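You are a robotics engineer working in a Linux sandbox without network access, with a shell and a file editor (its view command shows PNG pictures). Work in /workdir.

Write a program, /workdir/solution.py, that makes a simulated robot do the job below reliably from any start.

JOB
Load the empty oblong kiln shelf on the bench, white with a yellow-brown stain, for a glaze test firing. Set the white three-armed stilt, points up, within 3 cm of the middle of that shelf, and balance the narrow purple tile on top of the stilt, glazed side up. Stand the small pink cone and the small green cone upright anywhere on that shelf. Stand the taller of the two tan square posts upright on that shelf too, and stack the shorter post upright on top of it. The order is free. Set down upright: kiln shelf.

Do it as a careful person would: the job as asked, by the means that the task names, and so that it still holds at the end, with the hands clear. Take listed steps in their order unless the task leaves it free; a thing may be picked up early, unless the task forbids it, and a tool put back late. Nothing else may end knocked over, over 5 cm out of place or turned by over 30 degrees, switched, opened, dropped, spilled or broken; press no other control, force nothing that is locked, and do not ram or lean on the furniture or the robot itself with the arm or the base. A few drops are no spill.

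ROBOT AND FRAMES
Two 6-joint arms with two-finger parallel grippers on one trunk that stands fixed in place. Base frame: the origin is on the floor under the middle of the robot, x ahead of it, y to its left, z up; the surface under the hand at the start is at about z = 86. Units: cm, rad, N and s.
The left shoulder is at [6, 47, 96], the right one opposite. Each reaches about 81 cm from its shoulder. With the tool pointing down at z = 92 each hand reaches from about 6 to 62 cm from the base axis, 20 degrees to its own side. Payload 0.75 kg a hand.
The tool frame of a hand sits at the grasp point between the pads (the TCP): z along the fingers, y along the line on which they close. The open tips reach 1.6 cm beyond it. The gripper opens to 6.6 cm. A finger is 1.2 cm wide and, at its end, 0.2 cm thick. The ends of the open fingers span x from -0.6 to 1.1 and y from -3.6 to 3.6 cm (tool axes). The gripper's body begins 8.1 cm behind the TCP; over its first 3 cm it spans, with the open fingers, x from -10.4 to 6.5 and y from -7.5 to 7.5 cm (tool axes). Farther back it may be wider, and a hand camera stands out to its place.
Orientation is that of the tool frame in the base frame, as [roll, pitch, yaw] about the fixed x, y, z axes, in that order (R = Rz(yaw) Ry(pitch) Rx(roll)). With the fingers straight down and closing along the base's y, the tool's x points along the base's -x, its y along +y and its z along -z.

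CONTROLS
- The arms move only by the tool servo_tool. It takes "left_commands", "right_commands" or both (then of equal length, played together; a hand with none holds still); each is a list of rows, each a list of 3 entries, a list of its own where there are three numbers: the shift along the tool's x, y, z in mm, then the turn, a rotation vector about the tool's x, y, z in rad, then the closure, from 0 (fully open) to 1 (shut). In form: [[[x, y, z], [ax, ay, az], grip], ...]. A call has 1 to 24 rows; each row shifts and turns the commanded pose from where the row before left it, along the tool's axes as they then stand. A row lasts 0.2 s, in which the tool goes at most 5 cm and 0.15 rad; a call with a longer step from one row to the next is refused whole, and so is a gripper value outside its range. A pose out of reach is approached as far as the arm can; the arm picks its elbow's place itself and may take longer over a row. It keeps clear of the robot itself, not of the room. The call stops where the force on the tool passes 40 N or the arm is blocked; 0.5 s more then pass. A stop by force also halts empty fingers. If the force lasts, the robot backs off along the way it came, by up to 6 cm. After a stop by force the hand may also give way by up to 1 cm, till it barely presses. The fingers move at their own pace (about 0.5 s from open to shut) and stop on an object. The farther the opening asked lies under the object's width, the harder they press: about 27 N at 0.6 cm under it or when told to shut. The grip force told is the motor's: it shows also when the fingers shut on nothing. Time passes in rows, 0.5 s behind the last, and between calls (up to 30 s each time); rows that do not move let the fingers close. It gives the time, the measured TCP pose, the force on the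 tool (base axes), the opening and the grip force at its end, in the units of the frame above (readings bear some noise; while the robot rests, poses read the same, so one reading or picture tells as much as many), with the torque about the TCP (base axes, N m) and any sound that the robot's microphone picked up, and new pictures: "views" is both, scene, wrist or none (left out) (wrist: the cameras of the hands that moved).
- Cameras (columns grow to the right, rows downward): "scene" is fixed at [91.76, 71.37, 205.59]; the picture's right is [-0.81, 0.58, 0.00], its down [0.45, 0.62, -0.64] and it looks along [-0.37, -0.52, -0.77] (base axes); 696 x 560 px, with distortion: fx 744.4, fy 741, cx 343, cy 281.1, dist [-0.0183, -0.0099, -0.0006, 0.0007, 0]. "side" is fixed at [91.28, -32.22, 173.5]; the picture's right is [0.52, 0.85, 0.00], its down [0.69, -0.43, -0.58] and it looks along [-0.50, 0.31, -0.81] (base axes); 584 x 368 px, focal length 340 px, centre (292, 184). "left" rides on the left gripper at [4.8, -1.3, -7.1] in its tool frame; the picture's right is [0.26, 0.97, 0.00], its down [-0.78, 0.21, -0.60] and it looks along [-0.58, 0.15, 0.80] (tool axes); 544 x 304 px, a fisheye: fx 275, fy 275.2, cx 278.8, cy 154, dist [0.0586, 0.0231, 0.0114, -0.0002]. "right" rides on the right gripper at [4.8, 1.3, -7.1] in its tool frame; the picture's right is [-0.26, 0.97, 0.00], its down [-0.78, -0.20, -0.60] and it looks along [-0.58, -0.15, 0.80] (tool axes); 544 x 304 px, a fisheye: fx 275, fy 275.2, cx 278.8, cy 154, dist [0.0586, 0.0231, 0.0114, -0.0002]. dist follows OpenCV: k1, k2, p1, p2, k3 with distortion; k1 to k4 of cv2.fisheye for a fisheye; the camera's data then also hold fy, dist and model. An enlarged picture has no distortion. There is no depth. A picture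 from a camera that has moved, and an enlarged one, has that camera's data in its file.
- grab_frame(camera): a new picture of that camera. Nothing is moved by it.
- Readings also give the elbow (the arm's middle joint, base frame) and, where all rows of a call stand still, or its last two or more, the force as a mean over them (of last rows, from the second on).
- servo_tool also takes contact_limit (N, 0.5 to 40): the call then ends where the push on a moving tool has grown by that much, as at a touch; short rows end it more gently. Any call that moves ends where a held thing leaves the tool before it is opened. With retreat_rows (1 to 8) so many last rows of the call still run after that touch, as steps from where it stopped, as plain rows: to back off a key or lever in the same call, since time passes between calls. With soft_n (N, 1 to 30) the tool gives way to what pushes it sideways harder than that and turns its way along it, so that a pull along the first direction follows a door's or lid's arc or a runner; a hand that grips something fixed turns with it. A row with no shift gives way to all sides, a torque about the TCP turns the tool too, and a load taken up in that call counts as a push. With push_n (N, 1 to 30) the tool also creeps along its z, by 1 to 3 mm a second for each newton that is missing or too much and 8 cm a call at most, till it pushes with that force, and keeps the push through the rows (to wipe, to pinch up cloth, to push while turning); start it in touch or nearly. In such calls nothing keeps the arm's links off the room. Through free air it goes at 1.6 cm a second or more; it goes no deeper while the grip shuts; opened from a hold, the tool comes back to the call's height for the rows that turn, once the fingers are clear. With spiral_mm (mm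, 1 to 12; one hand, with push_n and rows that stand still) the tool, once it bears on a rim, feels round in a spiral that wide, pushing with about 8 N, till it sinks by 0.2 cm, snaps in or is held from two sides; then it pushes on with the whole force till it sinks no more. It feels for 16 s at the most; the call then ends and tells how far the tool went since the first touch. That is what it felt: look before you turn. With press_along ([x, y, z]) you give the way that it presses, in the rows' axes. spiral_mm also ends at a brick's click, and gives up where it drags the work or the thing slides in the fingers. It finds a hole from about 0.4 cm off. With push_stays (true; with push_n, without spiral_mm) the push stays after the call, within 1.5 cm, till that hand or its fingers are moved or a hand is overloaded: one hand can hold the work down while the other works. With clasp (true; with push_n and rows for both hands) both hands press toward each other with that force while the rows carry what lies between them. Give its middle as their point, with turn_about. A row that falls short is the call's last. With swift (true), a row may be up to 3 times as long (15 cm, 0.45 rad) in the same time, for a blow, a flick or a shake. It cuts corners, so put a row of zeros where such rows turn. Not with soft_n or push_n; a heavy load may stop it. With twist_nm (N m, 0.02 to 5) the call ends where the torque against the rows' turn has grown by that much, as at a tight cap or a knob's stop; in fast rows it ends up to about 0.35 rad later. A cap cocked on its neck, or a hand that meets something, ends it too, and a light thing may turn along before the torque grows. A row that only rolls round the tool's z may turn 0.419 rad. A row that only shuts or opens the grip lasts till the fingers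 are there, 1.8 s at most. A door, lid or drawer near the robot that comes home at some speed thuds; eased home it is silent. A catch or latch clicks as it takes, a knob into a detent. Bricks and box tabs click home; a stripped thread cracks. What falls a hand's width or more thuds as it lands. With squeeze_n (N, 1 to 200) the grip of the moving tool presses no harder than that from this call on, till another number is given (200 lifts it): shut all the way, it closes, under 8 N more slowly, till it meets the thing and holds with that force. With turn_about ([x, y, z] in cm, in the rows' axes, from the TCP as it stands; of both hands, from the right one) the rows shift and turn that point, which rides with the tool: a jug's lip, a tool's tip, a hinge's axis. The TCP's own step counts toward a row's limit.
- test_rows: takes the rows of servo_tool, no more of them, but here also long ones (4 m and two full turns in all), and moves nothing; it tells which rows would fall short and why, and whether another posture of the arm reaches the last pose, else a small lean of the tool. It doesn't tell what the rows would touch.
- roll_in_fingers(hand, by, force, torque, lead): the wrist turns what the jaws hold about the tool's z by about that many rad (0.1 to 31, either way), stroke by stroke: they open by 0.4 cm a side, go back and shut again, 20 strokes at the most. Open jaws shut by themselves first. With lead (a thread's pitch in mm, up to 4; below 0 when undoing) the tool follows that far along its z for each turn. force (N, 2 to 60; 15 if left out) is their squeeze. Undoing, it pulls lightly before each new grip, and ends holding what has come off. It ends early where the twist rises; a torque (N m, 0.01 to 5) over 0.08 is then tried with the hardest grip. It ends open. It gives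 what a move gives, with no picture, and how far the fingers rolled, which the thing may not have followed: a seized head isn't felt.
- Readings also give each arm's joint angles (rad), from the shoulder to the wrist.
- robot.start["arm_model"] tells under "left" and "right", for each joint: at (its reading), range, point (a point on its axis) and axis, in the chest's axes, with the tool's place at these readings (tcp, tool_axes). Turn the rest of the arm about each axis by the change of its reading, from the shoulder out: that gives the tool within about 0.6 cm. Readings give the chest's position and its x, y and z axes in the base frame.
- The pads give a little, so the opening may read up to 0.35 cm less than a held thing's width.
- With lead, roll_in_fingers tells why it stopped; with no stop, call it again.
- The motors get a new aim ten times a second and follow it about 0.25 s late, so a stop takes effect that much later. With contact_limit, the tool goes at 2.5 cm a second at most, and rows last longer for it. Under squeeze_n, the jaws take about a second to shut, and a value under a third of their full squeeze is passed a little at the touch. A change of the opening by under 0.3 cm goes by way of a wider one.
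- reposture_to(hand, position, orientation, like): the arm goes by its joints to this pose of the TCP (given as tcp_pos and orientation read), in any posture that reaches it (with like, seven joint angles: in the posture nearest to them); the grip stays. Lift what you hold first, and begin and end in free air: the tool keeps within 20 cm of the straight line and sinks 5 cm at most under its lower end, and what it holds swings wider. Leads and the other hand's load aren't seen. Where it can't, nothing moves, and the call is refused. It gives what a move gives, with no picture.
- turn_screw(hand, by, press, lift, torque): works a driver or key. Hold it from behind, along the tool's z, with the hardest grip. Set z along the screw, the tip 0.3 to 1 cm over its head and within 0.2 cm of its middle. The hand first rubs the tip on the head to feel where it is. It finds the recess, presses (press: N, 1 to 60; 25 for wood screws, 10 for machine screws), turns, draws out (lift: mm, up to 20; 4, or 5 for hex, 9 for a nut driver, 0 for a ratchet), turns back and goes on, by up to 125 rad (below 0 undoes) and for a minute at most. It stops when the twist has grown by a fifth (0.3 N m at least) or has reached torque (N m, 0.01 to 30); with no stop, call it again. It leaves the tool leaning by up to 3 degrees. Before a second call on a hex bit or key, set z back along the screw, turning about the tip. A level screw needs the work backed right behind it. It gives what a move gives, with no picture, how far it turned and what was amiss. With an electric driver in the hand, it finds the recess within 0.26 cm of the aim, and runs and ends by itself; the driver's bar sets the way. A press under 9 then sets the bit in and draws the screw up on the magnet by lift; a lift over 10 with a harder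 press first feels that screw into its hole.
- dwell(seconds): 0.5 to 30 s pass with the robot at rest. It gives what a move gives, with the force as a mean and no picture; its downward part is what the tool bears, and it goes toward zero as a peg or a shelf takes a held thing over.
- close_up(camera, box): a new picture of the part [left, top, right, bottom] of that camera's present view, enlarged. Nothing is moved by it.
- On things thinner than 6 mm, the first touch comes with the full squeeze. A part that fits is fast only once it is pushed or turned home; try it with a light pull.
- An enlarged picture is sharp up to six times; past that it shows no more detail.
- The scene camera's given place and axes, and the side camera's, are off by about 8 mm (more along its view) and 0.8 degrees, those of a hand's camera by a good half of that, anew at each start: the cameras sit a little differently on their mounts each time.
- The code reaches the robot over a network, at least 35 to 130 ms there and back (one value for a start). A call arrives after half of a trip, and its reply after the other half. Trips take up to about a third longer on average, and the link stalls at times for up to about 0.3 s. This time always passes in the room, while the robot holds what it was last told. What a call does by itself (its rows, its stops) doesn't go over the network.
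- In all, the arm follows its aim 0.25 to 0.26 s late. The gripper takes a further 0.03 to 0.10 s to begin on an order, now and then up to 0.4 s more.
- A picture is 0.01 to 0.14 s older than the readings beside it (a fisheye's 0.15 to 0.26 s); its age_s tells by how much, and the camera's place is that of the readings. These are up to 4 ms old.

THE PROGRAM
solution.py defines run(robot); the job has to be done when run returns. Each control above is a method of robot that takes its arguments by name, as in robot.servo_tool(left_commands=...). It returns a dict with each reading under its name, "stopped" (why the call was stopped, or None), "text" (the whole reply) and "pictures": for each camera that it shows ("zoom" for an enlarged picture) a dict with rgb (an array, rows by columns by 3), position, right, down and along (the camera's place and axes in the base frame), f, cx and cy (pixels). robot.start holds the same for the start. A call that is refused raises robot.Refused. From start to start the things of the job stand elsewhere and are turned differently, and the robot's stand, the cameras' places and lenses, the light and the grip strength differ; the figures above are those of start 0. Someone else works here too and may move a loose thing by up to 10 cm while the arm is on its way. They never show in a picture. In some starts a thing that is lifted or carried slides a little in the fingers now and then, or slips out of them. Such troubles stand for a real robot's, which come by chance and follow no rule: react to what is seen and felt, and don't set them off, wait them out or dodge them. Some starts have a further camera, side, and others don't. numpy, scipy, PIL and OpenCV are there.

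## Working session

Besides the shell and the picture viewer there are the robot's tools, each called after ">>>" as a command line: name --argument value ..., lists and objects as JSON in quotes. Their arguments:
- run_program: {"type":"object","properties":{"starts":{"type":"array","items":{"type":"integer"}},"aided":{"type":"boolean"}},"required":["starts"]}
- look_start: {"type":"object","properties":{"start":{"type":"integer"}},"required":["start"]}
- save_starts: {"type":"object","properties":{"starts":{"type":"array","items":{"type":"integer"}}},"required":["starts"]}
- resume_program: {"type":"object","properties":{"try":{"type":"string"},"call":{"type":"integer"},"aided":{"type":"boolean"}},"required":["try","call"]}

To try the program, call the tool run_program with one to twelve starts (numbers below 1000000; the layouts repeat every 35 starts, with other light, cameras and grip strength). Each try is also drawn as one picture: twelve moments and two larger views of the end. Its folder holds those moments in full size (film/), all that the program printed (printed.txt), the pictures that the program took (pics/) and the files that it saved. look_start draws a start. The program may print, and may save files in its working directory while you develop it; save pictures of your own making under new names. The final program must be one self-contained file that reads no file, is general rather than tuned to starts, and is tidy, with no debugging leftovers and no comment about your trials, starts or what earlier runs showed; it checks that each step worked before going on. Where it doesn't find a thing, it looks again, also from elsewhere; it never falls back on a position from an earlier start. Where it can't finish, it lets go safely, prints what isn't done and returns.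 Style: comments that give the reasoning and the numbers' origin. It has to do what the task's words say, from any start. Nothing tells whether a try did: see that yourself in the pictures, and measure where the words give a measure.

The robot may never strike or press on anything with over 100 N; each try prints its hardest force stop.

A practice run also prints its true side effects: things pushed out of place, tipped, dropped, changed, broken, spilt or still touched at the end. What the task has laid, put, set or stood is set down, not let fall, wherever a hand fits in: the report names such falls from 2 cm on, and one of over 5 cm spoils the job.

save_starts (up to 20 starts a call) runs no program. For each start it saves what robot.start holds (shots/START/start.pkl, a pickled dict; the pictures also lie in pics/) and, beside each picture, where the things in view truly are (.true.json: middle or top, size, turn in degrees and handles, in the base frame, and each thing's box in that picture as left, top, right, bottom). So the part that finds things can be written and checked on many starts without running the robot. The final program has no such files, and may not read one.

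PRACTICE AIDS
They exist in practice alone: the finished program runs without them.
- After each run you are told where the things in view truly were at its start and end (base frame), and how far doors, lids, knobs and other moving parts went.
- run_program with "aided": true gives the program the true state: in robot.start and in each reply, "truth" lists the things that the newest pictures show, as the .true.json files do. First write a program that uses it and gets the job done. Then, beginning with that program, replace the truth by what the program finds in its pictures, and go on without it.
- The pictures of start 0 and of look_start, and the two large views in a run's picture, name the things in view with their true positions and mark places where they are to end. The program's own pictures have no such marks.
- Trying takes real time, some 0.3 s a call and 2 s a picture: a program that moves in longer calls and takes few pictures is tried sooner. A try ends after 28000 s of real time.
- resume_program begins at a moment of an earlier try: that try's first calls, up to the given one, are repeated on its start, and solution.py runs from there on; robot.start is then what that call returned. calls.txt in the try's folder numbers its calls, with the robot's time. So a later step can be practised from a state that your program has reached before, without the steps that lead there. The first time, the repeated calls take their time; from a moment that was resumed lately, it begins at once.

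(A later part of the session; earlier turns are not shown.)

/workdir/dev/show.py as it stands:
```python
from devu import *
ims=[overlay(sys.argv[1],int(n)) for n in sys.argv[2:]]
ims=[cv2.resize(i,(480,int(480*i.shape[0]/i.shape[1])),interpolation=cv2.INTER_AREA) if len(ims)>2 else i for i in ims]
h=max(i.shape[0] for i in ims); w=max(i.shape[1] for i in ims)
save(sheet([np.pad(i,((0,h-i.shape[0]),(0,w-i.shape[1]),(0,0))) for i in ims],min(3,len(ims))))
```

>>> run_program --starts '[5440,5477,5514,5551,5588,5625,5662,5699,5736,5773,5810,5847]' --aided true

```text
start 5440: the program ran to its end; ended at 465 s after 288 calls; force stops 0; side effects: none; picture: runs/034_start5440/film.png
truly, at the start (base frame, cm): kiln stilt middle [25.9, 16.9, 87.2], turned 12.0 degrees; half kiln shelf top [68.3, 4.6, 88.2], turned 95.0 degrees; liner tile middle [30.9, 1.2, 86.5], turned 8.0 degrees; firing cone middle [32.7, -11.8, 87.1], turned 24.0 degrees; guard cone middle [32.9, -28.0, 87.1], turned 114.0 degrees; kiln post middle [47.4, 27.6, 91.1], turned 123.0 degrees; short kiln post middle [30.5, 31.0, 88.5], turned 160.0 degrees; firing cone tip middle [32.8, -11.7, 89.5], turned to 0.0 degrees (shut 0.0, open 95.0); guard cone tip middle [32.8, -27.9, 89.5], turned to 0.0 degrees (shut 0.0, open 95.0)
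truly, at the end (base frame, cm): kiln stilt middle [67.4, 5.5, 89.4], turned 150.0 degrees; half kiln shelf top [68.3, 4.6, 88.2], turned 95.0 degrees; liner tile middle [68.7, 5.3, 89.9], turned -62.0 degrees; firing cone middle [61.5, -17.0, 89.3], turned 31.0 degrees; guard cone middle [60.9, -8.3, 89.3], turned -165.0 degrees; kiln post middle [57.9, 24.8, 93.3], turned 151.0 degrees; short kiln post middle [58.2, 24.9, 100.9], turned 147.0 degrees
truly, parts that move: firing cone tip turns from 0 (shut) to 95 (open) degrees: 0 at the start, 0 to 0 on the way, 0 at the end; guard cone tip turns from 0 (shut) to 95 (open) degrees: 0 at the start, 0 to 0 on the way, 0 at the end
The shelf is loaded.
sim 465 real 961 cpu 56 calls 288 pics 93

start 5477: the program ran to its end; ended at 502 s after 320 calls; force stops 0; side effects: none; picture: runs/034_start5477/film.png
truly, at the start (base frame, cm): kiln stilt middle [37.7, 6.0, 87.2], turned -131.0 degrees; half kiln shelf top [65.0, 18.0, 88.2], turned -109.0 degrees; liner tile middle [40.8, -9.4, 86.5], turned -99.0 degrees; firing cone middle [29.6, -1.7, 87.1], turned 94.0 degrees; guard cone middle [44.8, -27.1, 87.1], turned 13.0 degrees; kiln post middle [31.7, 18.7, 91.1], turned 79.0 degrees; short kiln post middle [40.0, 34.7, 88.5], turned -161.0 degrees; firing cone tip middle [29.6, -1.6, 89.5], turned to 0.0 degrees (shut 0.0, open 95.0); guard cone tip middle [44.9, -27.1, 89.5], turned to 0.0 degrees (shut 0.0, open 95.0)
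truly, at the end (base frame, cm): kiln stilt middle [65.6, 18.0, 89.4], turned -13.0 degrees; half kiln shelf top [65.0, 18.0, 88.2], turned -109.0 degrees; liner tile middle [64.8, 17.9, 89.9], turned -42.0 degrees; firing cone middle [53.3, 5.4, 89.3], turned 136.0 degrees; guard cone middle [61.8, -2.6, 89.3], turned 135.0 degrees; kiln post middle [62.4, 37.5, 93.3], turned 75.0 degrees; short kiln post middle [62.5, 37.6, 100.9], turned -103.0 degrees; kitchen scale tare button middle [54.4, 69.5, 87.9], slid to -0.0 (shut 0.0, open 0.2)
truly, parts that move: firing cone tip turns from 0 (shut) to 95 (open) degrees: 0 at the start, 0 to 0 on the way, 0 at the end; guard cone tip turns from 0 (shut) to 95 (open) degrees: 0 at the start, 0 to 0 on the way, 0 at the end; kitchen scale tare button slides from 0 (shut) to 2 (open) mm: -0 at the start, -0 to -0 on the way, -0 at the end
The shelf is loaded.
sim 502 real 1087 cpu 69 calls 320 pics 106

start 5514: the program ran to its end; ended at 450 s after 281 calls; force stops 0; side effects: none; picture: runs/034_start5514/film.png
truly, at the start (base frame, cm): kiln stilt middle [34.9, 24.3, 87.2], turned 59.0 degrees; half kiln shelf top [59.4, 25.3, 88.2], turned -87.0 degrees; liner tile middle [40.1, 2.0, 86.5], turned -83.0 degrees; firing cone middle [25.1, 15.6, 87.1], turned 167.0 degrees; guard cone middle [37.0, -12.4, 87.1], turned 82.0 degrees; kiln post middle [39.0, 36.8, 91.1], turned 169.0 degrees; short kiln post middle [36.6, 47.1, 88.5], turned 81.0 degrees; firing cone tip middle [25.0, 15.6, 89.5], turned to 0.0 degrees (shut 0.0, open 95.0); half kiln shelf middle [59.4, 25.3, 87.1], turned -87.0 degrees; square tile middle [57.0, 62.0, 86.5], turned -96.0 degrees; guard cone tip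 middle [37.1, -12.3, 89.5], turned to 0.0 degrees (shut 0.0, open 95.0)
truly, at the end (base frame, cm): kiln stilt middle [59.8, 25.7, 89.4], turned 44.0 degrees; half kiln shelf top [59.4, 25.3, 88.2], turned -87.0 degrees; liner tile middle [59.7, 25.7, 89.9], turned -45.0 degrees; firing cone middle [51.5, 42.4, 89.3], turned 179.0 degrees; guard cone middle [53.3, 5.6, 89.3], turned 163.0 degrees; kiln post middle [60.1, 44.6, 93.3], turned 179.0 degrees; short kiln post middle [60.0, 44.6, 100.9], turned 90.0 degrees
truly, parts that move: firing cone tip turns from 0 (shut) to 95 (open) degrees: 0 at the start, 0 to 0 on the way, 0 at the end; guard cone tip turns from 0 (shut) to 95 (open) degrees: 0 at the start, 0 to 0 on the way, 0 at the end; dial turns from 0 (shut) to 355 (open) degrees: 0 at the start, 0 to 0 on the way, 0 at the end
Looking again, as the stilt is not where it was.
The shelf is loaded.
sim 450 real 922 cpu 66 calls 281 pics 95

start 5551: the program ran to its end; ended at 456 s after 304 calls; force stops 0; side effects: none; picture: runs/034_start5551/film.png
truly, at the start (base frame, cm): kiln stilt middle [35.3, 26.0, 87.2], turned 128.0 degrees; half kiln shelf top [63.8, 21.6, 88.2], turned 74.0 degrees; liner tile middle [31.8, 8.7, 86.5], turned 133.0 degrees; firing cone middle [24.6, -9.1, 87.1], turned 26.0 degrees; guard cone middle [46.9, -17.2, 87.1], turned 28.0 degrees; kiln post middle [29.2, 37.8, 91.1], turned -20.0 degrees; short kiln post middle [36.2, 47.7, 88.5], turned -85.0 degrees; guard cone tip middle [47.0, -17.1, 89.5], turned to 0.0 degrees (shut 0.0, open 95.0); half kiln shelf middle [63.8, 21.6, 87.1], turned 74.0 degrees
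truly, at the end (base frame, cm): kiln stilt middle [64.5, 21.7, 89.4], turned 15.0 degrees; half kiln shelf top [63.8, 21.6, 88.2], turned 74.0 degrees; liner tile middle [63.7, 21.0, 89.9], turned 166.0 degrees; firing cone middle [52.3, 6.7, 89.3], turned 45.0 degrees; guard cone middle [58.1, 1.7, 89.3], turned 136.0 degrees; kiln post middle [59.7, 39.1, 93.3], turned -15.0 degrees; short kiln post middle [59.7, 39.1, 100.9], turned -105.0 degrees
truly, parts that move: guard cone tip turns from 0 (shut) to 95 (open) degrees: 0 at the start, 0 to 0 on the way, 0 at the end; kitchen scale tare button slides from 0 (shut) to 2 (open) mm: -0 at the start, -0 to -0 on the way, -0 at the end; firing cone tip turns from 0 (shut) to 95 (open) degrees: 0 at the start, 0 to 0 on the way, 0 at the end
Looking again, as the green cone has shifted in the fingers.
Looking again, as the green cone has shifted in the fingers.
The shelf is loaded.
sim 456 real 1017 cpu 63 calls 304 pics 100

start 5588: the program ran to its end; ended at 457 s after 283 calls; force stops 0; side effects: none; picture: runs/034_start5588/film.png
truly, at the start (base frame, cm): kiln stilt middle [39.8, -6.4, 87.2], turned -97.0 degrees; half kiln shelf top [63.7, -13.8, 88.2], turned 87.0 degrees; liner tile middle [35.6, -14.0, 86.5], turned 171.0 degrees; firing cone middle [25.6, -42.4, 87.1], turned -137.0 degrees; guard cone middle [39.8, -49.6, 87.1], turned 180.0 degrees; kiln post middle [31.2, 3.3, 91.1], turned -80.0 degrees; short kiln post middle [40.2, 19.0, 88.5], turned -156.0 degrees; guard cone tip middle [39.7, -49.6, 89.5], turned to 0.0 degrees (shut 0.0, open 95.0); firing cone tip middle [25.5, -42.5, 89.5], turned to 0.0 degrees (shut 0.0, open 95.0); half kiln shelf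 middle [63.7, -13.8, 87.1], turned 87.0 degrees
truly, at the end (base frame, cm): kiln stilt middle [63.4, -14.3, 89.4], turned -135.0 degrees; half kiln shelf top [63.7, -13.8, 88.2], turned 87.0 degrees; liner tile middle [63.8, -13.2, 89.9], turned -165.0 degrees; firing cone middle [55.6, -32.7, 89.3], turned 165.0 degrees; guard cone middle [69.7, -33.4, 89.3], turned 120.0 degrees; kiln post middle [56.1, 7.7, 93.3], turned -45.0 degrees; short kiln post middle [56.0, 7.8, 100.9], turned 135.0 degrees; kitchen scale tare button middle [54.4, 69.5, 87.9], slid to -0.0 (shut 0.0, open 0.2)
truly, parts that move: guard cone tip turns from 0 (shut) to 95 (open) degrees: 0 at the start, 0 to 0 on the way, 0 at the end; firing cone tip turns from 0 (shut) to 95 (open) degrees: 0 at the start, 0 to 0 on the way, 0 at the end; kitchen scale tare button slides from 0 (shut) to 2 (open) mm: -0 at the start, -0 to -0 on the way, -0 at the end
The shelf is loaded.
sim 457 real 932 cpu 58 calls 283 pics 91

start 5625: the program ran to its end; ended at 447 s after 289 calls; force stops 0; side effects: none; picture: runs/034_start5625/film.png
truly, at the start (base frame, cm): kiln stilt middle [32.0, -6.4, 87.2], turned 128.0 degrees; half kiln shelf top [63.4, -22.2, 88.2], turned 74.0 degrees; liner tile middle [31.2, -18.9, 86.5], turned 29.0 degrees; firing cone middle [34.4, -29.5, 87.1], turned 93.0 degrees; guard cone middle [25.9, -39.4, 87.1], turned 77.0 degrees; kiln post middle [43.4, 14.7, 91.1], turned 158.0 degrees; short kiln post middle [25.7, 19.2, 88.5], turned 38.0 degrees; firing cone tip middle [34.4, -29.4, 89.5], turned to 0.0 degrees (shut 0.0, open 95.0); guard cone tip middle [25.9, -39.3, 89.5], turned to 0.0 degrees (shut 0.0, open 95.0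); half kiln shelf middle [63.4, -22.2, 87.1], turned 74.0 degrees
truly, at the end (base frame, cm): kiln stilt middle [62.9, -22.0, 89.4], turned 76.0 degrees; half kiln shelf top [63.4, -22.2, 88.2], turned 74.0 degrees; liner tile middle [63.2, -22.9, 89.9], turned 46.0 degrees; firing cone middle [51.4, -38.6, 89.3], turned 15.0 degrees; guard cone middle [63.1, -42.0, 89.3], turned 16.0 degrees; kiln post middle [60.7, -6.7, 93.3], turned 135.0 degrees; short kiln post middle [60.9, -6.7, 100.9], turned 45.0 degrees
truly, parts that move: firing cone tip turns from 0 (shut) to 95 (open) degrees: 0 at the start, 0 to 0 on the way, 0 at the end; guard cone tip turns from 0 (shut) to 95 (open) degrees: 0 at the start, 0 to 0 on the way, 0 at the end; kitchen scale tare button slides from 0 (shut) to 2 (open) mm: -0 at the start, -0 to -0 on the way, -0 at the end
The shelf is loaded.
sim 447 real 976 cpu 61 calls 289 pics 95

start 5662: the program ran to its end; ended at 501 s after 324 calls; force stops 0; side effects: none; picture: runs/034_start5662/film.png
truly, at the start (base frame, cm): kiln stilt middle [31.3, 2.1, 87.2], turned -99.0 degrees; half kiln shelf top [61.9, -11.9, 88.2], turned 67.0 degrees; liner tile middle [31.1, -15.9, 86.5], turned -82.0 degrees; firing cone middle [25.2, -12.9, 87.1], turned 50.0 degrees; guard cone middle [34.9, -39.0, 87.1], turned 55.0 degrees; kiln post middle [25.6, 13.4, 91.1], turned -71.0 degrees; short kiln post middle [34.6, 27.5, 88.5], turned 69.0 degrees; firing cone tip middle [25.3, -12.8, 89.5], turned to 0.0 degrees (shut 0.0, open 95.0); guard cone tip middle [34.9, -38.9, 89.5], turned to 0.0 degrees (shut 0.0, open 95.0); half kiln shelf middle [61.9, -11.9, 87.1], turned 67.0 degrees
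truly, at the end (base frame, cm): kiln stilt middle [60.9, -12.6, 89.4], turned -136.0 degrees; half kiln shelf top [61.9, -11.9, 88.2], turned 67.0 degrees; liner tile middle [61.2, -11.6, 89.9], turned -166.0 degrees; firing cone middle [48.8, -25.3, 89.3], turned 29.0 degrees; guard cone middle [57.8, -30.9, 89.3], turned 14.0 degrees; kiln post middle [62.2, 10.9, 93.3], turned -120.0 degrees; short kiln post middle [62.2, 10.9, 100.9], turned -29.0 degrees
truly, parts that move: firing cone tip turns from 0 (shut) to 95 (open) degrees: 0 at the start, 0 to 0 on the way, 0 at the end; guard cone tip turns from 0 (shut) to 95 (open) degrees: 0 at the start, 0 to 0 on the way, 0 at the end
Looking again, as the green cone has shifted in the fingers.
Looking again, as the green cone has shifted in the fingers.
Looking again, as the green cone has shifted in the fingers.
Looking again, as the green cone has shifted in the fingers.
The shelf is loaded.
sim 501 real 1058 cpu 65 calls 324 pics 111

start 5699: the program ran to its end; ended at 548 s after 340 calls; force stops 0; side effects: none; picture: runs/034_start5699/film.png
truly, at the start (base frame, cm): kiln stilt middle [29.2, 22.8, 87.2], turned 179.0 degrees; half kiln shelf top [70.6, 6.7, 88.2], turned 92.0 degrees; liner tile middle [38.8, -0.1, 86.5], turned -64.0 degrees; firing cone middle [30.0, -18.5, 87.1], turned 83.0 degrees; guard cone middle [40.9, -25.1, 87.1], turned 108.0 degrees; kiln post middle [49.8, 23.8, 91.1], turned 163.0 degrees; short kiln post middle [36.3, 39.4, 88.5], turned -17.0 degrees; firing cone tip middle [30.0, -18.4, 89.5], turned to 0.0 degrees (shut 0.0, open 95.0); guard cone tip middle [40.9, -25.0, 89.5], turned to 0.0 degrees (shut 0.0, open 95.0)
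truly, at the end (base frame, cm): kiln stilt middle [69.5, 7.8, 89.4], turned 133.0 degrees; half kiln shelf top [70.6, 6.7, 88.2], turned 92.0 degrees; liner tile middle [69.7, 6.8, 89.9], turned -16.0 degrees; firing cone middle [62.5, -14.5, 89.3], turned 29.0 degrees; guard cone middle [62.6, -5.9, 89.3], turned -151.0 degrees; kiln post middle [62.8, 25.6, 93.3], turned 164.0 degrees; short kiln post middle [62.6, 25.6, 100.9], turned -106.0 degrees
truly, parts that move: firing cone tip turns from 0 (shut) to 95 (open) degrees: 0 at the start, 0 to 0 on the way, 0 at the end; guard cone tip turns from 0 (shut) to 95 (open) degrees: 0 at the start, 0 to 0 on the way, 0 at the end; kitchen scale tare button slides from 0 (shut) to 2 (open) mm: -0 at the start, -0 to -0 on the way, -0 at the end
Looking again, as the pink cone is not where it was.
The shelf is loaded.
sim 548 real 1115 cpu 63 calls 340 pics 106

start 5736: the program ran to its end; ended at 429 s after 270 calls; force stops 0; side effects: none; picture: runs/034_start5736/film.png
truly, at the start (base frame, cm): kiln stilt middle [34.8, 20.0, 87.2], turned 23.0 degrees; half kiln shelf top [65.5, 13.6, 88.2], turned -115.0 degrees; liner tile middle [34.5, 10.4, 86.5], turned 4.0 degrees; firing cone middle [36.2, 4.7, 87.1], turned 41.0 degrees; guard cone middle [34.8, -20.9, 87.1], turned -103.0 degrees; kiln post middle [28.5, 29.8, 91.1], turned 34.0 degrees; short kiln post middle [30.7, 47.5, 88.5], turned -97.0 degrees; firing cone tip middle [36.3, 4.8, 89.5], turned to 0.0 degrees (shut 0.0, open 95.0); guard cone tip middle [34.8, -21.0, 89.5], turned to 0.0 degrees (shut 0.0, open 95.0); half kiln shelf middle [65.5, 13.6, 87.1], turned -115.0 degrees
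truly, at the end (base frame, cm): kiln stilt middle [64.6, 14.3, 89.4], turned 136.0 degrees; half kiln shelf top [65.5, 13.6, 88.2], turned -115.0 degrees; liner tile middle [64.9, 13.4, 89.9], turned -14.0 degrees; firing cone middle [51.1, -0.8, 89.3], turned 46.0 degrees; guard cone middle [59.9, -6.8, 89.3], turned -136.0 degrees; kiln post middle [64.3, 31.5, 93.3], turned 75.0 degrees; short kiln post middle [64.4, 31.7, 100.9], turned 168.0 degrees
truly, parts that move: firing cone tip turns from 0 (shut) to 95 (open) degrees: 0 at the start, 0 to 0 on the way, 0 at the end; guard cone tip turns from 0 (shut) to 95 (open) degrees: 0 at the start, 0 to 0 on the way, 0 at the end
The shelf is loaded.
sim 429 real 888 cpu 58 calls 270 pics 89

start 5773: the program ran to its end; ended at 479 s after 300 calls; force stops 0; side effects: none; picture: runs/034_start5773/film.png
truly, at the start (base frame, cm): kiln stilt middle [32.4, 8.0, 87.2], turned -43.0 degrees; half kiln shelf top [59.6, 4.8, 88.2], turned -89.0 degrees; liner tile middle [40.8, -4.1, 86.5], turned 80.0 degrees; firing cone middle [30.3, -2.9, 87.1], turned 90.0 degrees; guard cone middle [34.2, -28.7, 87.1], turned 7.0 degrees; kiln post middle [41.8, 12.9, 91.1], turned 164.0 degrees; short kiln post middle [38.6, 37.7, 88.5], turned 35.0 degrees; firing cone tip middle [30.3, -2.8, 89.5], turned to 0.0 degrees (shut 0.0, open 95.0); guard cone tip middle [34.3, -28.7, 89.5], turned to 0.0 degrees (shut 0.0, open 95.0); half kiln shelf middle [59.6, 4.8, 87.1], turned -89.0 degrees
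truly, at the end (base frame, cm): kiln stilt middle [59.6, 4.3, 89.4], turned -104.0 degrees; half kiln shelf top [59.6, 4.8, 88.2], turned -89.0 degrees; liner tile middle [59.3, 5.3, 89.9], turned 46.0 degrees; firing cone middle [53.0, -12.9, 89.3], turned 30.0 degrees; guard cone middle [61.8, -16.1, 89.3], turned -46.0 degrees; kiln post middle [52.2, 22.1, 93.3], turned 150.0 degrees; short kiln post middle [52.2, 22.1, 100.9], turned -31.0 degrees
truly, parts that move: firing cone tip turns from 0 (shut) to 95 (open) degrees: 0 at the start, 0 to 0 on the way, 0 at the end; guard cone tip turns from 0 (shut) to 95 (open) degrees: 0 at the start, 0 to 0 on the way, 0 at the end; kitchen scale tare button slides from 0 (shut) to 2 (open) mm: -0 at the start, -0 to -0 on the way, -0 at the end
Looking again, as the pink cone is not where it was.
The shelf is loaded.
sim 479 real 992 cpu 70 calls 300 pics 103

start 5810: the program ran to its end; ended at 481 s after 296 calls; force stops 0; side effects: none; picture: runs/034_start5810/film.png
truly, at the start (base frame, cm): kiln stilt middle [26.6, 17.0, 87.2], turned -104.0 degrees; half kiln shelf top [61.6, 11.2, 88.2], turned 107.0 degrees; liner tile middle [33.8, -0.8, 86.5], turned -39.0 degrees; firing cone middle [24.5, -21.2, 87.1], turned -86.0 degrees; guard cone middle [29.4, -21.8, 87.1], turned -25.0 degrees; kiln post middle [34.7, 14.9, 91.1], turned 2.0 degrees; short kiln post middle [38.9, 39.4, 88.5], turned -13.0 degrees; firing cone tip middle [24.5, -21.3, 89.5], turned to 0.0 degrees (shut 0.0, open 95.0); guard cone tip middle [29.5, -21.9, 89.5], turned to 0.0 degrees (shut 0.0, open 95.0); half kiln shelf middle [61.6, 11.2, 87.1], turned 107.0 degrees
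truly, at the end (base frame, cm): kiln stilt middle [61.4, 10.5, 89.4], turned -105.0 degrees; half kiln shelf top [61.6, 11.2, 88.2], turned 107.0 degrees; liner tile middle [61.4, 10.6, 89.9], turned -14.0 degrees; firing cone middle [59.3, -11.4, 89.3], turned -60.0 degrees; guard cone middle [56.8, -3.1, 89.3], turned 30.0 degrees; kiln post middle [49.9, 26.0, 93.3], turned 75.0 degrees; short kiln post middle [49.9, 26.0, 100.9], turned -15.0 degrees
truly, parts that move: firing cone tip turns from 0 (shut) to 95 (open) degrees: 0 at the start, 0 to 0 on the way, 0 at the end; guard cone tip turns from 0 (shut) to 95 (open) degrees: 0 at the start, 0 to 0 on the way, 0 at the end
Looking again, as the stilt is not where it was.
The shelf is loaded.
sim 481 real 966 cpu 69 calls 296 pics 101

start 5847: the program ran to its end; ended at 455 s after 287 calls; force stops 0; side effects: none; picture: runs/034_start5847/film.png
truly, at the start (base frame, cm): kiln stilt middle [28.7, -5.3, 87.2], turned 61.0 degrees; half kiln shelf top [67.6, -21.7, 88.2], turned 88.0 degrees; liner tile middle [39.4, -28.8, 86.5], turned -140.0 degrees; firing cone middle [28.0, -21.2, 87.1], turned -97.0 degrees; guard cone middle [32.7, -39.1, 87.1], turned 85.0 degrees; kiln post middle [33.8, 8.9, 91.1], turned -164.0 degrees; short kiln post middle [27.3, 9.6, 88.5], turned -85.0 degrees; firing cone tip middle [27.9, -21.3, 89.5], turned to 0.0 degrees (shut 0.0, open 95.0); guard cone tip middle [32.7, -39.0, 89.5], turned to 0.0 degrees (shut 0.0, open 95.0); half kiln shelf middle [67.6, -21.7, 87.1], turned 88.0 degrees
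truly, at the end (base frame, cm): kiln stilt middle [68.3, -21.8, 89.4], turned -15.0 degrees; half kiln shelf top [67.6, -21.7, 88.2], turned 88.0 degrees; liner tile middle [67.7, -21.0, 89.9], turned -165.0 degrees; firing cone middle [60.0, -38.8, 89.3], turned -164.0 degrees; guard cone middle [72.1, -42.8, 89.3], turned 15.0 degrees; kiln post middle [59.6, -5.5, 93.3], turned -135.0 degrees; short kiln post middle [59.8, -5.4, 100.9], turned -134.0 degrees
truly, parts that move: firing cone tip turns from 0 (shut) to 95 (open) degrees: 0 at the start, 0 to 0 on the way, 0 at the end; guard cone tip turns from 0 (shut) to 95 (open) degrees: 0 at the start, 0 to 0 on the way, 0 at the end; kitchen scale tare button slides from 0 (shut) to 2 (open) mm: -0 at the start, -0 to -0 on the way, -0 at the end; second kiln isolator lever turns from -40 (shut) to 40 (open) degrees: 40 at the start, 40 to 40 on the way, 40 at the end
Looking again, as the tile is not where it was.
The shelf is loaded.
sim 455 real 920 cpu 59 calls 287 pics 94
```

```bash
cd /workdir; cp dev/p*.py keep/; for r in 5662 5551; do echo == $r; awk '/PLAN green/{p=1} /PLAN tall/{p=0} p' runs/034_start$r/log.txt | grep -E "in hand|TROUBLE|TRUTH green|PLAN|replan|look|gap" | cut -c1-200; done
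```

```text
== 5662
 260.5 PLAN green cone 1.2 0s right (35.75 -39.52 86.00 y56) -> (60.02 -31.73 88.20 y15) lean 10 at [0.   0.   0.28] c170
 260.5   gap 5.0 -> 4.99 c170
 268.4   look right v052 c174 was off [-0.01  0.02 -0.03] [-0.12 -0.03 -0.01] deg sd 0.01 
 272.8   look right v053 c177 was off [ 0. -0. -0.] [ 0.01 -0.01  0.02] deg sd 0.01 
 277.1   gap 0 -> 2.48 c179
 279.3       TRUTH green cone [ 34.7 -38.8  89.2] y55.0 t0 foot 88.1
 280.1   look right v054 c182 was off [ 0.01 -0.01 -0.04] [0.   0.06 0.04] deg sd 0.01 
 280.1    in hand 1.00/0.69 0.97/0.72 u 0.65/0.63 0.70/0.75 n4 [ 0.03  0.08 -0.08] [0.77 0.12 0.45] gap 2.48 (35.62 -39.35 88.18 y56)
 280.1  replan green cone 1.3 0s right False -> (60.02 -31.73 88.20 y15) lean 10 at [0.02 0.01 0.1 ] c183
 283.8       TRUTH green cone [ 44.  -36.   91.4] y40.0 t0 foot 90.3
 284.5   look right v056 c186 was off [ 0.02 -0.02  0.05] [ 0.08 -0.06 -0.07] deg sd 0.01 
 284.5    in hand 0.99/0.65 0.87/0.65 u 0.99/0.65 0.87/0.65 n35 [ 0. -0.  0.] [0. 0. 0.] gap 2.48 (44.86 -36.40 90.38 y41)
 288.3       TRUTH green cone [ 52.2 -33.6  92.6] y26.0 t0 foot 91.5
 289.1   look right v058 c190 was off [ 0.01  0.01 -0.02] [ 0.03 -0.01  0.04] deg sd 0.02 
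 289.1    in hand 1.00/0.68 0.96/0.63 u 1.00/0.68 0.89/0.62 n4 [ 0.02  0.01 -0.04] [-0.05  0.06  0.03] gap 2.48 (52.99 -33.83 91.60 y27)
 292.3       TRUTH green cone [ 59.3 -31.6  91.5] y15.0 t0 foot 90.3
 293.1   look right v060 c194 was off [0.   0.   0.06] [-0.06  0.05  0.  ] deg sd 0.02 
 293.1    in hand 0.58/0.72 0.90/0.70 u 1.00/0.70 0.00/0.60 n35 [ 0.28 -0.01  0.3 ] [-2.5  20.32  2.82] gap 2.48 (59.81 -31.81 90.15 y13 t20.9)
 293.1 TROUBLE the green cone has shifted in the fingers c195
 296.5   look right v062 c198 was off [-0.   -0.    0.01] [ 0.01  0.   -0.01] deg sd 0.02 
 296.5    in hand 0.90/0.70 0.60/0.72 u 0.90/0.70 0.60/0.72 n35 [ 0.  0. -0.] [0. 0. 0.] gap 2.48 (59.84 -31.78 90.16 y13 t20.9)
 296.5  replan green cone 0.4 0s right False -> (61.64 -32.39 88.20 y30) lean 30 at [0.14 0.04 0.46] c199
 301.1       TRUTH green cone [ 60.7 -32.4  91.3] y33.0 t22 foot 89.6
 301.9   look right v064 c202 was off [-0.03  0.   -0.06] [0.02 0.01 0.04] deg sd 0.02 
 301.9    in hand 0.98/0.84 1.00/0.68 u 0.48/0.68 0.53/0.77 n35 [-0.05  0.03 -0.12] [  2.   -22.33  -2.53] gap 2.48 (61.84 -32.31 90.34 y32 t22.5)
 301.9 TROUBLE the green cone has shifted in the fingers c203
 305.3   look right v066 c206 was off [-0.01  0.    0.  ] [-0.01 -0.   -0.  ] deg sd 0.01 
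 305.3    in hand 1.00/0.69 0.98/0.84 u 1.00/0.69 0.98/0.84 n4 [0. 0. 0.] [0. 0. 0.] gap 2.48 (61.81 -32.34 90.39 y32 t22.5)
 305.3  replan green cone 0.6 0s right False -> (59.36 -33.36 88.20 y15) lean 8 at [0.1  0.01 0.33] c207
 309.7       TRUTH green cone [ 58.6 -33.1  91.4] y15.0 t0 foot 90.3
 310.4   look right v068 c210 was off [0.04 0.01 0.03] [ 0.04  0.01 -0.03] deg sd 0.02 
 310.4    in hand 0.55/0.50 0.89/0.67 u 1.00/0.70 0.00/0.57 n35 [ 0.03  0.07 -0.18] [  3.08 -16.33  -2.6 ] gap 2.48 (59.46 -33.13 90.61 y17 t16.4)
 310.4 TROUBLE the green cone has shifted in the fingers c211
 313.6   look right v070 c214 was off [-0.    0.    0.01] [-0.02  0.01  0.  ] deg sd 0.02 
 313.6    in hand 0.90/0.66 0.53/0.50 u 0.90/0.66 0.53/0.50 n35 [ 0. -0.  0.] [0. 0. 0.] gap 2.48 (59.49 -33.11 90.63 y17 t16.4)
 313.6  replan green cone 1.0 0s right False -> (60.02 -31.73 88.20 y-120) lean -8 at [ 0.1  -0.04  0.15] c215
 319.7       TRUTH green cone [ 58.9 -32.6  91.2] y-31.0 t6 foot 89.9
 324.5       TRUTH green cone [ 59.  -32.2  91. ] y-76.0 t11 foot 89.5
 329.4       TRUTH green cone [ 59.  -31.7  91.1] y-122.0 t17 foot 89.5
 330.2   look right v072 c220 was off [ 0.07  0.01 -0.  ] [-0.02 -0.22 -0.06] deg sd 0.01 
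 330.2    in hand 0.99/0.63 0.94/0.61 u 0.92/0.64 0.33/0.70 n4 [-0.01 -0.02  0.23] [-3.35 15.3   0.47] gap 2.48 (60.06 -31.57 90.08 y-120 t15.7)
 330.2 TROUBLE the green cone has shifted in the fingers c221
 333.2   look right v074 c224 was off [ 0.   -0.01  0.  ] [-0.01  0.02  0.01] deg sd 0.01 
 333.2    in hand 0.99/0.63 0.94/0.61 u 0.99/0.63 0.94/0.61 n4 [ 0.  0. -0.] [0. 0. 0.] gap 2.48 (60.06 -31.56 90.15 y-120 t15.7)
 333.2  replan green cone 0.7 0s right False -> (58.40 -31.08 88.20 y15) lean 7 at [ 0.06 -0.02  0.38] c225
 339.2       TRUTH green cone [ 58.6 -31.4  91.4] y-77.0 t12 foot 89.9
 343.8       TRUTH green cone [ 58.1 -31.1  91.1] y-32.0 t7 foot 89.8
 348.6       TRUTH green cone [ 57.5 -30.8  91.2] y13.0 t2 foot 90.0
 349.4   look right v076 c230 was off [-0.07  0.01  0.04] [0.04 0.18 0.04] deg sd 0.01 
 349.4    in hand 1.00/0.65 0.96/0.55 u 0.98/0.66 0.90/0.55 n4 [ 0.05 -0.02 -0.07] [0.33 1.68 1.68] gap 2.48 (58.26 -30.93 90.24 y14 t2.0)
 352.3       TRUTH green cone [ 57.7 -31.1  91.1] y14.0 t0 foot 90.0
 353.5       TRUTH green cone [ 57.6 -31.   91.4] y15.0 t1 foot 90.2
 355.7       TRUTH green cone [ 57.7 -30.9  89.3] y14.0 t0 foot 88.2
 356.9       TRUTH green cone [ 57.9 -30.8  89.3] y15.0 t0 foot 88.2
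 360.6   gap 5.0 -> 4.96 c238
 365.2   look right v078 c241 was off [-0.02 -0.02 -0.02] [-0. -0.  0.] deg sd 0.01 
== 5551
 254.0 PLAN green cone 6.5 2s right (46.25 -16.95 86.00 y27) -> (57.49 1.63 88.20 y135) lean 46 at [0.   0.   0.55] c166
 257.8   gap 5.8 -> 5.8 c167
 266.8   look right v047 c172 was off [0.06 0.29 0.03] [0.17 0.16 0.03] deg sd 0.02 
 271.1   look right v048 c175 was off [ 0.02 -0.   -0.02] [-0.    0.06 -0.1 ] deg sd 0.01 
 276.4   gap 0 -> 3.28 c178
 278.5       TRUTH green cone [ 46.8 -17.3  89. ] y28.0 t1 foot 87.9
 279.7       TRUTH green cone [ 46.9 -17.2  89.4] y27.0 t0 foot 88.3
 280.4   look right v049 c182 was off [-0.01 -0.01 -0.  ] [-0.03 -0.02  0.11] deg sd 0.01 
 280.4    in hand 0.97/0.65 0.99/0.88 u 0.92/0.66 0.70/0.91 n4 [ 0.21  0.01 -0.27] [-0.25  0.44 -1.04] gap 3.28 (46.26 -17.02 88.41 y28)
 280.4  replan green cone 4.5 0s right False -> (57.49 1.63 88.20 y135) lean 46 at [ 0.02 -0.36  0.44] c183
 284.8       TRUTH green cone [ 50.2 -11.6  89.5] y60.0 t0 foot 88.4
 288.8       TRUTH green cone [53.6 -5.7 92. ] y93.0 t1 foot 90.9
 289.6   look right v051 c187 was off [-0.14 -0.14  0.  ] [-0.05  0.06  0.02] deg sd 0.01 
 289.6    in hand 0.99/0.72 0.96/0.74 u 0.99/0.72 0.96/0.74 n4 [ 0. -0.  0.] [0. 0. 0.] gap 3.28 (53.02 -5.52 90.97 y93)
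 293.1       TRUTH green cone [55.5 -2.7 92.6] y111.0 t0 foot 91.5
 293.8   look right v053 c191 was off [-0.01 -0.07 -0.03] [ 0.   -0.01 -0.  ] deg sd 0.01 
 293.8    in hand 0.66/0.59 0.77/0.85 u 0.98/0.75 0.24/0.53 n35 [-0.05 -0.01 -0.12] [  1.24 -28.46  -2.  ] gap 3.28 (55.20 -2.48 91.60 y111 t28.7)
 293.8 TROUBLE the green cone has shifted in the fingers c192
 296.9   look right v055 c195 was off [0.02 0.01 0.01] [ 0.01 -0.01  0.01] deg sd 0.01 
 296.9    in hand 0.76/0.85 0.76/0.85 u 0.76/0.85 0.64/0.59 n35 [-0.04 -0.01 -0.07] [ 0.36 -2.43  0.51] gap 3.28 (55.27 -2.45 91.74 y111 t31.2)
 296.9  replan green cone 1.0 1s right False -> (35.37 -4.00 86.00 y120) lean 15 at [ 0.05 -0.32  0.24] c196
 303.5       TRUTH green cone [36.4 -4.  89.3] y120.0 t30 foot 87.6
 304.3   look right v057 c199 was off [ 0.1  -0.05  0.1 ] [-0.11 -0.08 -0.02] deg sd 0.01 
 304.3    in hand 0.00/0.00 0.98/0.71 u 0.74/0.83 0.00/0.00 n35 [0.18 0.03 0.06] [-1.03 31.17  3.24] gap 3.28 (35.31 -4.06 88.48 y119 t31.1)
 304.3 TROUBLE the green cone has shifted in the fingers c200
 307.1   look right v059 c203 was off [-0.    0.   -0.01] [-0.01 -0.01 -0.01] deg sd 0.01 
 307.1    in hand 0.98/0.71 0.00/0.00 u 0.98/0.71 0.00/0.00 n4 [-0. -0.  0.] [0. 0. 0.] gap 3.28 (35.26 -4.09 88.50 y119 t31.1)
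 307.1  replan green cone 4.8 0s right False -> (57.49 1.63 88.20 y135) lean 47 at [ 0.02 -0.41  0.41] c204
 309.5       TRUTH green cone [37.8 -4.9 90.1] y121.0 t29 foot 88.5
 310.3   look right v061 c207 was off [-0.03  0.01  0.01] [-0.03  0.02  0.  ] deg sd 0.01 
 310.3    in hand 0.98/0.71 0.00/0.00 u 0.98/0.71 0.00/0.00 n4 [-0. -0.  0.] [0. 0. 0.] gap 3.28 (36.76 -4.94 89.33 y120 t29.7)
 314.9       TRUTH green cone [53.8 -5.7 92.4] y132.0 t8 foot 91.2
 315.7   look right v063 c211 was off [ 0.01 -0.01 -0.05] [ 0.06  0.02 -0.05] deg sd 0.01 
 315.7    in hand 0.98/0.72 0.00/0.00 u 0.98/0.72 0.00/0.00 n4 [-0. -0.  0.] [0. 0. 0.] gap 3.28 (53.06 -5.60 91.49 y131 t8.4)
 319.3       TRUTH green cone [58.1  1.6 91.4] y137.0 t0 foot 90.2
 320.0   look right v065 c215 was off [-0.06 -0.06 -0.01] [ 0.01  0.01 -0.11] deg sd 0.02 
 320.0    in hand 0.98/0.75 0.00/0.00 u 0.98/0.75 0.00/0.00 n4 [-0. -0.  0.] [0. 0. 0.] gap 3.28 (57.48 1.80 90.37 y135)
 322.8       TRUTH green cone [58.1  1.7 89.7] y137.0 t1 foot 88.6
 323.9       TRUTH green cone [58.1  1.7 89.3] y136.0 t1 foot 88.2
 328.0   gap 5.8 -> 5.79 c221
 332.8   look right v067 c224 was off [ 0.02  0.03 -0.  ] [ 0.06 -0.03  0.05] deg sd 0.01 
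```

```bash
cd /workdir/dev; cat p5_find.py; cat devu.py; python show.py 034_start5662 59 60 61 68 69 71; cp v.png v1.png; python show.py 034_start5551 52 53 54
```

```text
# ---------------------------------------------------------------------------
# Finding the small things: by colour first, then by their outlines
# ---------------------------------------------------------------------------

def ramp(values, low, high):
    return np.clip((values - low) / (high - low), 0, 1)


def likeness(view, name, points):
    """From 0 to 1, how well the picture has that thing's colour at the points; NaN where unseen.

    In redness and yellowness against the wood, white is (-0.12, -0.16), purple (0.05, -0.55), pink
    (0, -0.12) to (0.3, 0) in shade, green (-0.22, 0) and tan (-0.05, 0.2) to (0.2, 0.55) in shade.
    """
    pixels = view.project(points)
    flat = np.resize(pixels, (pixels.size // 2000 + 1, 1000, 2))
    rgb = sample(view.smooth, flat).reshape(-1, 3)[:pixels.size // 2].reshape(points.shape)
    _, red, yellow = np.moveaxis(tones(rgb) - view.wood, -1, 0)
    if name == "stilt":
        like = ramp(-red - yellow, 0.05, 0.16) * ramp(-np.abs(red - yellow), -0.18, -0.1)
    elif name == "tile":
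        like = ramp(-yellow, 0.2, 0.33)
    elif name == "pink cone":
        like = ramp(red - yellow, 0.04, 0.1) * ramp(yellow, -0.35, -0.25) * ramp(red, -0.1, -0.05)
    elif name == "green cone":
        like = ramp(0.7 * yellow - red, 0.06, 0.13) * ramp(-red, 0.03, 0.1)
    else:
        like = ramp(yellow - red, 0.09, 0.18) * ramp(yellow, 0.06, 0.12)
    ahead = (points - view.frame[:3, 3]) @ view.frame[:3, 2] > 2
    return np.where(view.shows(pixels) & ahead, like, np.nan)


def edge_field(view, points, radius):
    """Round the points, the strength of edges in eight directions, at 5 pixels a cm and spread by one."""
    scale, pixels = view.pixels_per_cm(points.mean(0)), view.project(points)
    zoom = min(5 / scale, 1.0)
    low = np.clip(pixels.min(0) - 1.4 * radius * scale, 0, view.size - 24).astype(int)
    high = np.clip(pixels.max(0) + 1.4 * radius * scale, low + 24, view.size).astype(int)
    crop = view.rgb[low[1]:high[1], low[0]:high[0]]
    small = cv2.resize(crop, tuple(np.ceil((high - low) * zoom).astype(int) + 1), interpolation=cv2.INTER_AREA)
    level = np.log(blur(small, 0.6) + 25)
    mean = level.mean(-1, keepdims=True)
    down, right = np.gradient(np.concatenate([mean, 1.7 * (level - mean)], -1), axis=(0, 1))
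    xx, xy, yy = (right * right).sum(-1), (right * down).sum(-1), (down * down).sum(-1)
    field = []
    for angle in np.arange(8, dtype=np.float32) * np.pi / 8:
        across = xx * np.cos(angle) ** 2 + xy * np.sin(2 * angle) + yy * np.sin(angle) ** 2
        strength = (np.sqrt(across.clip(0)) - 1.5 * np.sqrt((xx + yy - across).clip(0))).clip(0)
        field.append(cv2.dilate(strength / (strength + 0.03), np.ones((3, 3))))
    return np.array(field), low, np.array(small.shape[1::-1]) / (high - low)


def guesses(view, name, rest, places, count):
    """The likeliest poses of a thing that lies as `rest` has it at one of the places."""
    shape = SHAPES[name]
    core = apply(rest, shape.core)
    axis = np.outer(np.percentile(core[:, 2], [10, 50, 90]), UP)
    places = places[np.nan_to_num(likeness(view, name, places[:, None] + axis)).max(1) > 0.5]
    if not len(places):
        return []
    # Seen from afar, the same edges show over a wide block of places.
    size = 0.2 * np.linalg.norm(places - view.frame[:3, 3], axis=1).min()
    blocks = np.unique(np.c_[places[:, :2] // size, places[:, 2]], axis=0, return_inverse=True)[1].ravel()
    period = 2 * np.pi / (shape.symmetry if abs(rest[2, 2]) > 0.9 else 1)
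    yaws = np.linspace(0, period, int(period * max(np.linalg.norm(core[:, :2], axis=1).max(), 1.8) / 0.5), False)
    found = []
    for block in range(blocks.max() + 1):
        spots = places[blocks == block]
        middle = spots.mean(0)
        field, low, zoom = edge_field(view, spots + apply(rest, shape.middle), shape.radius)
        for yaw in yaws:
            frame = flat_pose(*middle, yaw) @ rest
            seen = np.nonzero(shape.visible(apply(inverse(frame), view.frame[:3, 3])))[0]
            seen = seen[::len(seen) // 45 + 1]
            points = apply(frame, shape.points[seen])
            along = view.project(points + 0.05 * shape.tangents[seen] @ frame[:3, :3].T) - view.project(points)
            bins = np.round(np.arctan2(along[:, 0], -along[:, 1]) * 8 / np.pi).astype(int) % 8
            pixels = view.project(points + (spots - middle)[:, None])
            cells = ((pixels - low + 0.5) * zoom).astype(int).clip(0, np.array(field.shape[:0:-1]) - 1)
            edges = np.where(view.shows(pixels), field[bins, cells[..., 1], cells[..., 0]], 0.3).mean(1)
            colour = likeness(view, name, apply(frame, shape.core) + (spots - middle)[:, None])
            score = edges * (0.3 + np.nan_to_num(colour, nan=0.3).mean(1))
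            found += [(score[i], yaw, *spots[i]) for i in np.argsort(-score)[:3]]
    best = []
    for _, yaw, *place in sorted(found, reverse=True):
        frame = flat_pose(*place, yaw) @ rest
        if all(np.linalg.norm(frame[:3, 3] - other[:3, 3]) > 1.5
               or abs(wrap(yaw - yaw_of(other @ inverse(rest)), period)) > 0.5 for other in best):
            best.append(frame)
            if len(best) == count:
                break
    return best


Fit = namedtuple("Fit", "frame quality share")      # how well it fits, and how much is in view: 0 to 1
# How far a fit may shift along and turn about each axis.
ON_A_SURFACE = [1.0, 1.0, 1e-4, 1e-5, 1e-5, 0.3]
ANYHOW = [1.0, 1.0, 0.6, 0.15, 0.15, 0.3]
# Poses that a fit can mistake for the right one: a cone turned on the spot, the tile slid along itself.
MISTAKES = {name: [flat_pose(0, 0, 0, k * np.pi / 2) for k in (1, 2, 3)] * ("cone" in name) for name in THINGS}
MISTAKES["tile"] = [flat_pose(x, 0, 0, 0) for x in np.arange(-10.45, 10.5, 1.1)]


def fit_edges(views, name, frame, axes, freedom, reaches=(0.6, 0.3, 0.15)):
    """Fits the thing's edges, within the freedom about those axes, to views given with what may hide it."""
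    shape, local, x = SHAPES[name], inverse(axes) @ frame, np.zeros(6)

    def placed(step):
        return axes @ nudged(np.eye(4), step) @ local

    for reach in reaches:
        found = []
        for view, others in views:
            pixels = reach * view.pixels_per_cm(apply(frame, shape.middle))
            matches = strong(edge_matches(view, shape, placed(x), max(pixels, 2), others), 0.035)
            found.append((view, matches, np.sqrt(np.minimum(matches[3] / 0.15, 1)) / max(0.2 * pixels, 0.5)))
        if sum(len(weight) for _, _, weight in found) < 10:
            break
        x, _ = robust_fit(lambda step: np.concatenate([weight * edge_misses(view, matches, placed(step))
                                                       for view, matches, weight in found]), x, freedom, 1.0, 4)
    return placed(x)


def judge(view, name, frame, others):
    """How well the view bears out the thing's edges and colour in that pose."""
    shape, eye = SHAPES[name], view.frame[:3, 3]
    scale = view.pixels_per_cm(apply(frame, shape.middle))
    matches = edge_matches(view, shape, frame, max(0.2 * scale, 3), others)
    share = len(matches[0]) / max(shape.visible(apply(inverse(frame), eye)).sum(), 1)
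    core = apply(frame, shape.core)
    colour = likeness(view, name, core)[~hidden_by(others, eye, core)]
    if len(matches[0]) < 10 or np.isnan(colour).all():
        return Fit(frame, 0.0, 0.0)
    near = ramp(-np.abs(edge_misses(view, matches, frame)) / max(0.07 * scale, 0.8), -2, -1)
    support = (near * ramp(matches[3], 0.02, 0.08)).mean()
    # In the hand's shade the stilt's white takes on the bench's colour; so near, its outline is proof enough.
    tint = max(ramp(np.nanmean(colour), 0.1, 0.5), 0.9 * (name == "stilt" and scale > 15))
    return Fit(frame, float(support * tint), float(share))


def fit_thing(view, name, frame, others, freedom=ON_A_SURFACE, reaches=(0.6, 0.3, 0.15)):
    axes = pose(np.eye(3), frame[:3, 3])
    return judge(view, name, fit_edges([(view, others)], name, frame, axes, freedom, reaches), others)


def better(fit, rivals, by):
    """The best of the rivals if it beats the fit by that much, and not by going out of view; else the fit."""
    rivals = [rival for rival in rivals if rival.quality > fit.quality + by and rival.share > 0.8 * fit.share]
    return max(rivals, key=lambda rival: rival.quality, default=fit)


def best_fit(view, name, frame, others):
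    """Fits a thing that rests about there. Where that leaves a doubt, other explanations are tried."""
    fit = fit_thing(view, name, frame, others)
    if 0.3 < fit.quality < 0.95 and view.pixels_per_cm(frame[:3, 3]) > 10:
        fit = better(fit, [fit_thing(view, name, fit.frame @ change, others)
                           for change in MISTAKES[name] if frame[2, 2] > 0.9], 0.03)
    # Only a camera near by that sees most of a thing can tell that it is propped on something.
    if 0.15 < fit.quality < 0.8 and fit.share > 0.6 and np.linalg.norm((frame - view.frame)[:3, 3]) < 45:
        fit = better(fit, [fit_thing(view, name, fit.frame, others, ANYHOW, reaches=(0.9, 0.6, 0.3, 0.15))], 0.15)
    return fit


import sys; sys.path.insert(0,'/workdir/dev')
from lib import *
import pickle,time,json,glob
np.set_printoptions(precision=2,suppress=True,linewidth=170)
NAMES={'kiln stilt':'stilt','liner tile':'tile','firing cone':'pink cone','guard cone':'green cone','kiln post':'tall post','short kiln post':'short post'}
def truth_poses(things):
    o={}
    for t in things:
        if t['name']=='half kiln shelf' and 'top' in t: o['shelf']=flat_pose(*t['top'][:2],86,t['yaw']*DEG)
        if t['name'] in NAMES:
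            F=flat_pose(*t['centre'][:2],t['foot_top_z'][0],t['yaw']*DEG)
            if t['name']=='kiln stilt': F=F@flat_pose(-0.59,0,0,0)
            o[NAMES[t['name']]]=F
    return o
def shot(s):
    d=pickle.load(open(f'/workdir/shots/{s}/start.pkl','rb')); tt=[]
    for f in glob.glob(f'/workdir/shots/{s}/pics/*.true.json'): tt+=json.load(open(f))['things']
    return d,truth_poses(tt)
def draw(view,shape,frame,im,col=(0,255,0)):
    p=view.project(apply(frame,shape.points[shape.visible(apply(inverse(frame),view.frame[:3,3]))]))
    for q in p.clip(-1e4,1e4): cv2.circle(im,(int(q[0]*8),int(q[1]*8)),6,col,-1,cv2.LINE_AA,3)
def u8(v): return np.ascontiguousarray(v.rgb.clip(0,255).astype(np.uint8))
def save(im,f='/workdir/dev/v.png'): cv2.imwrite(f,im[...,::-1])
def sheet(ims,n):
    ims=list(ims)+[np.zeros_like(ims[0])]*(-len(ims)%n)
    return np.vstack([np.hstack(ims[i:i+n]) for i in range(0,len(ims),n)])
SETS=(5,7,11,19,20,21,29,31,32)
def load_set(s):
    D=pickle.load(open(f'/workdir/dev/set{s}.pkl','rb'))
    for v in [D['scene'],D['whole']]+D['wrist']: v.rgb=v.rgb.astype(np.float32); v.smooth=blur(v.rgb,0.8); v.wood=wood_tone(v) if v.shows(v.project(plane_grid(26,50,-60,60,86,0.7))).sum()>50 else None
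    return D
def load_view(run,n):
    d=pickle.load(open(glob.glob(f'/workdir/runs/{run}')[0]+'/v%03d.pkl'%n,'rb')); v=View.__new__(View)
    v.rgb=cv2.imdecode(d['rgb'],1).astype(np.float32); v.size=np.array(v.rgb.shape[1::-1]); v.smooth=blur(v.rgb,0.8)
    v.usable=np.unpackbits(d['usable'])[:v.size.prod()].reshape(v.rgb.shape[:2])>0
    for k in ('frame','focal','centre','lens','dist','wood'): setattr(v,k,d[k])
    return v,d
def overlay(run,n):
    v,d=load_view(run,n); im=u8(v)
    for k,f in d['things'].items(): draw(v,SHAPES[k],f,im)
    if d['held']: draw(v,SHAPES[d['held'][0]],d['held'][1],im,(255,0,0))
    cv2.putText(im,str(n),(5,20),0,0.7,(255,255,0),2); return im
def load_pic(path):
    d=json.load(open(path+'.json')); d['rgb']=cv2.imread(path+'.png')[...,::-1].copy(); return d
```

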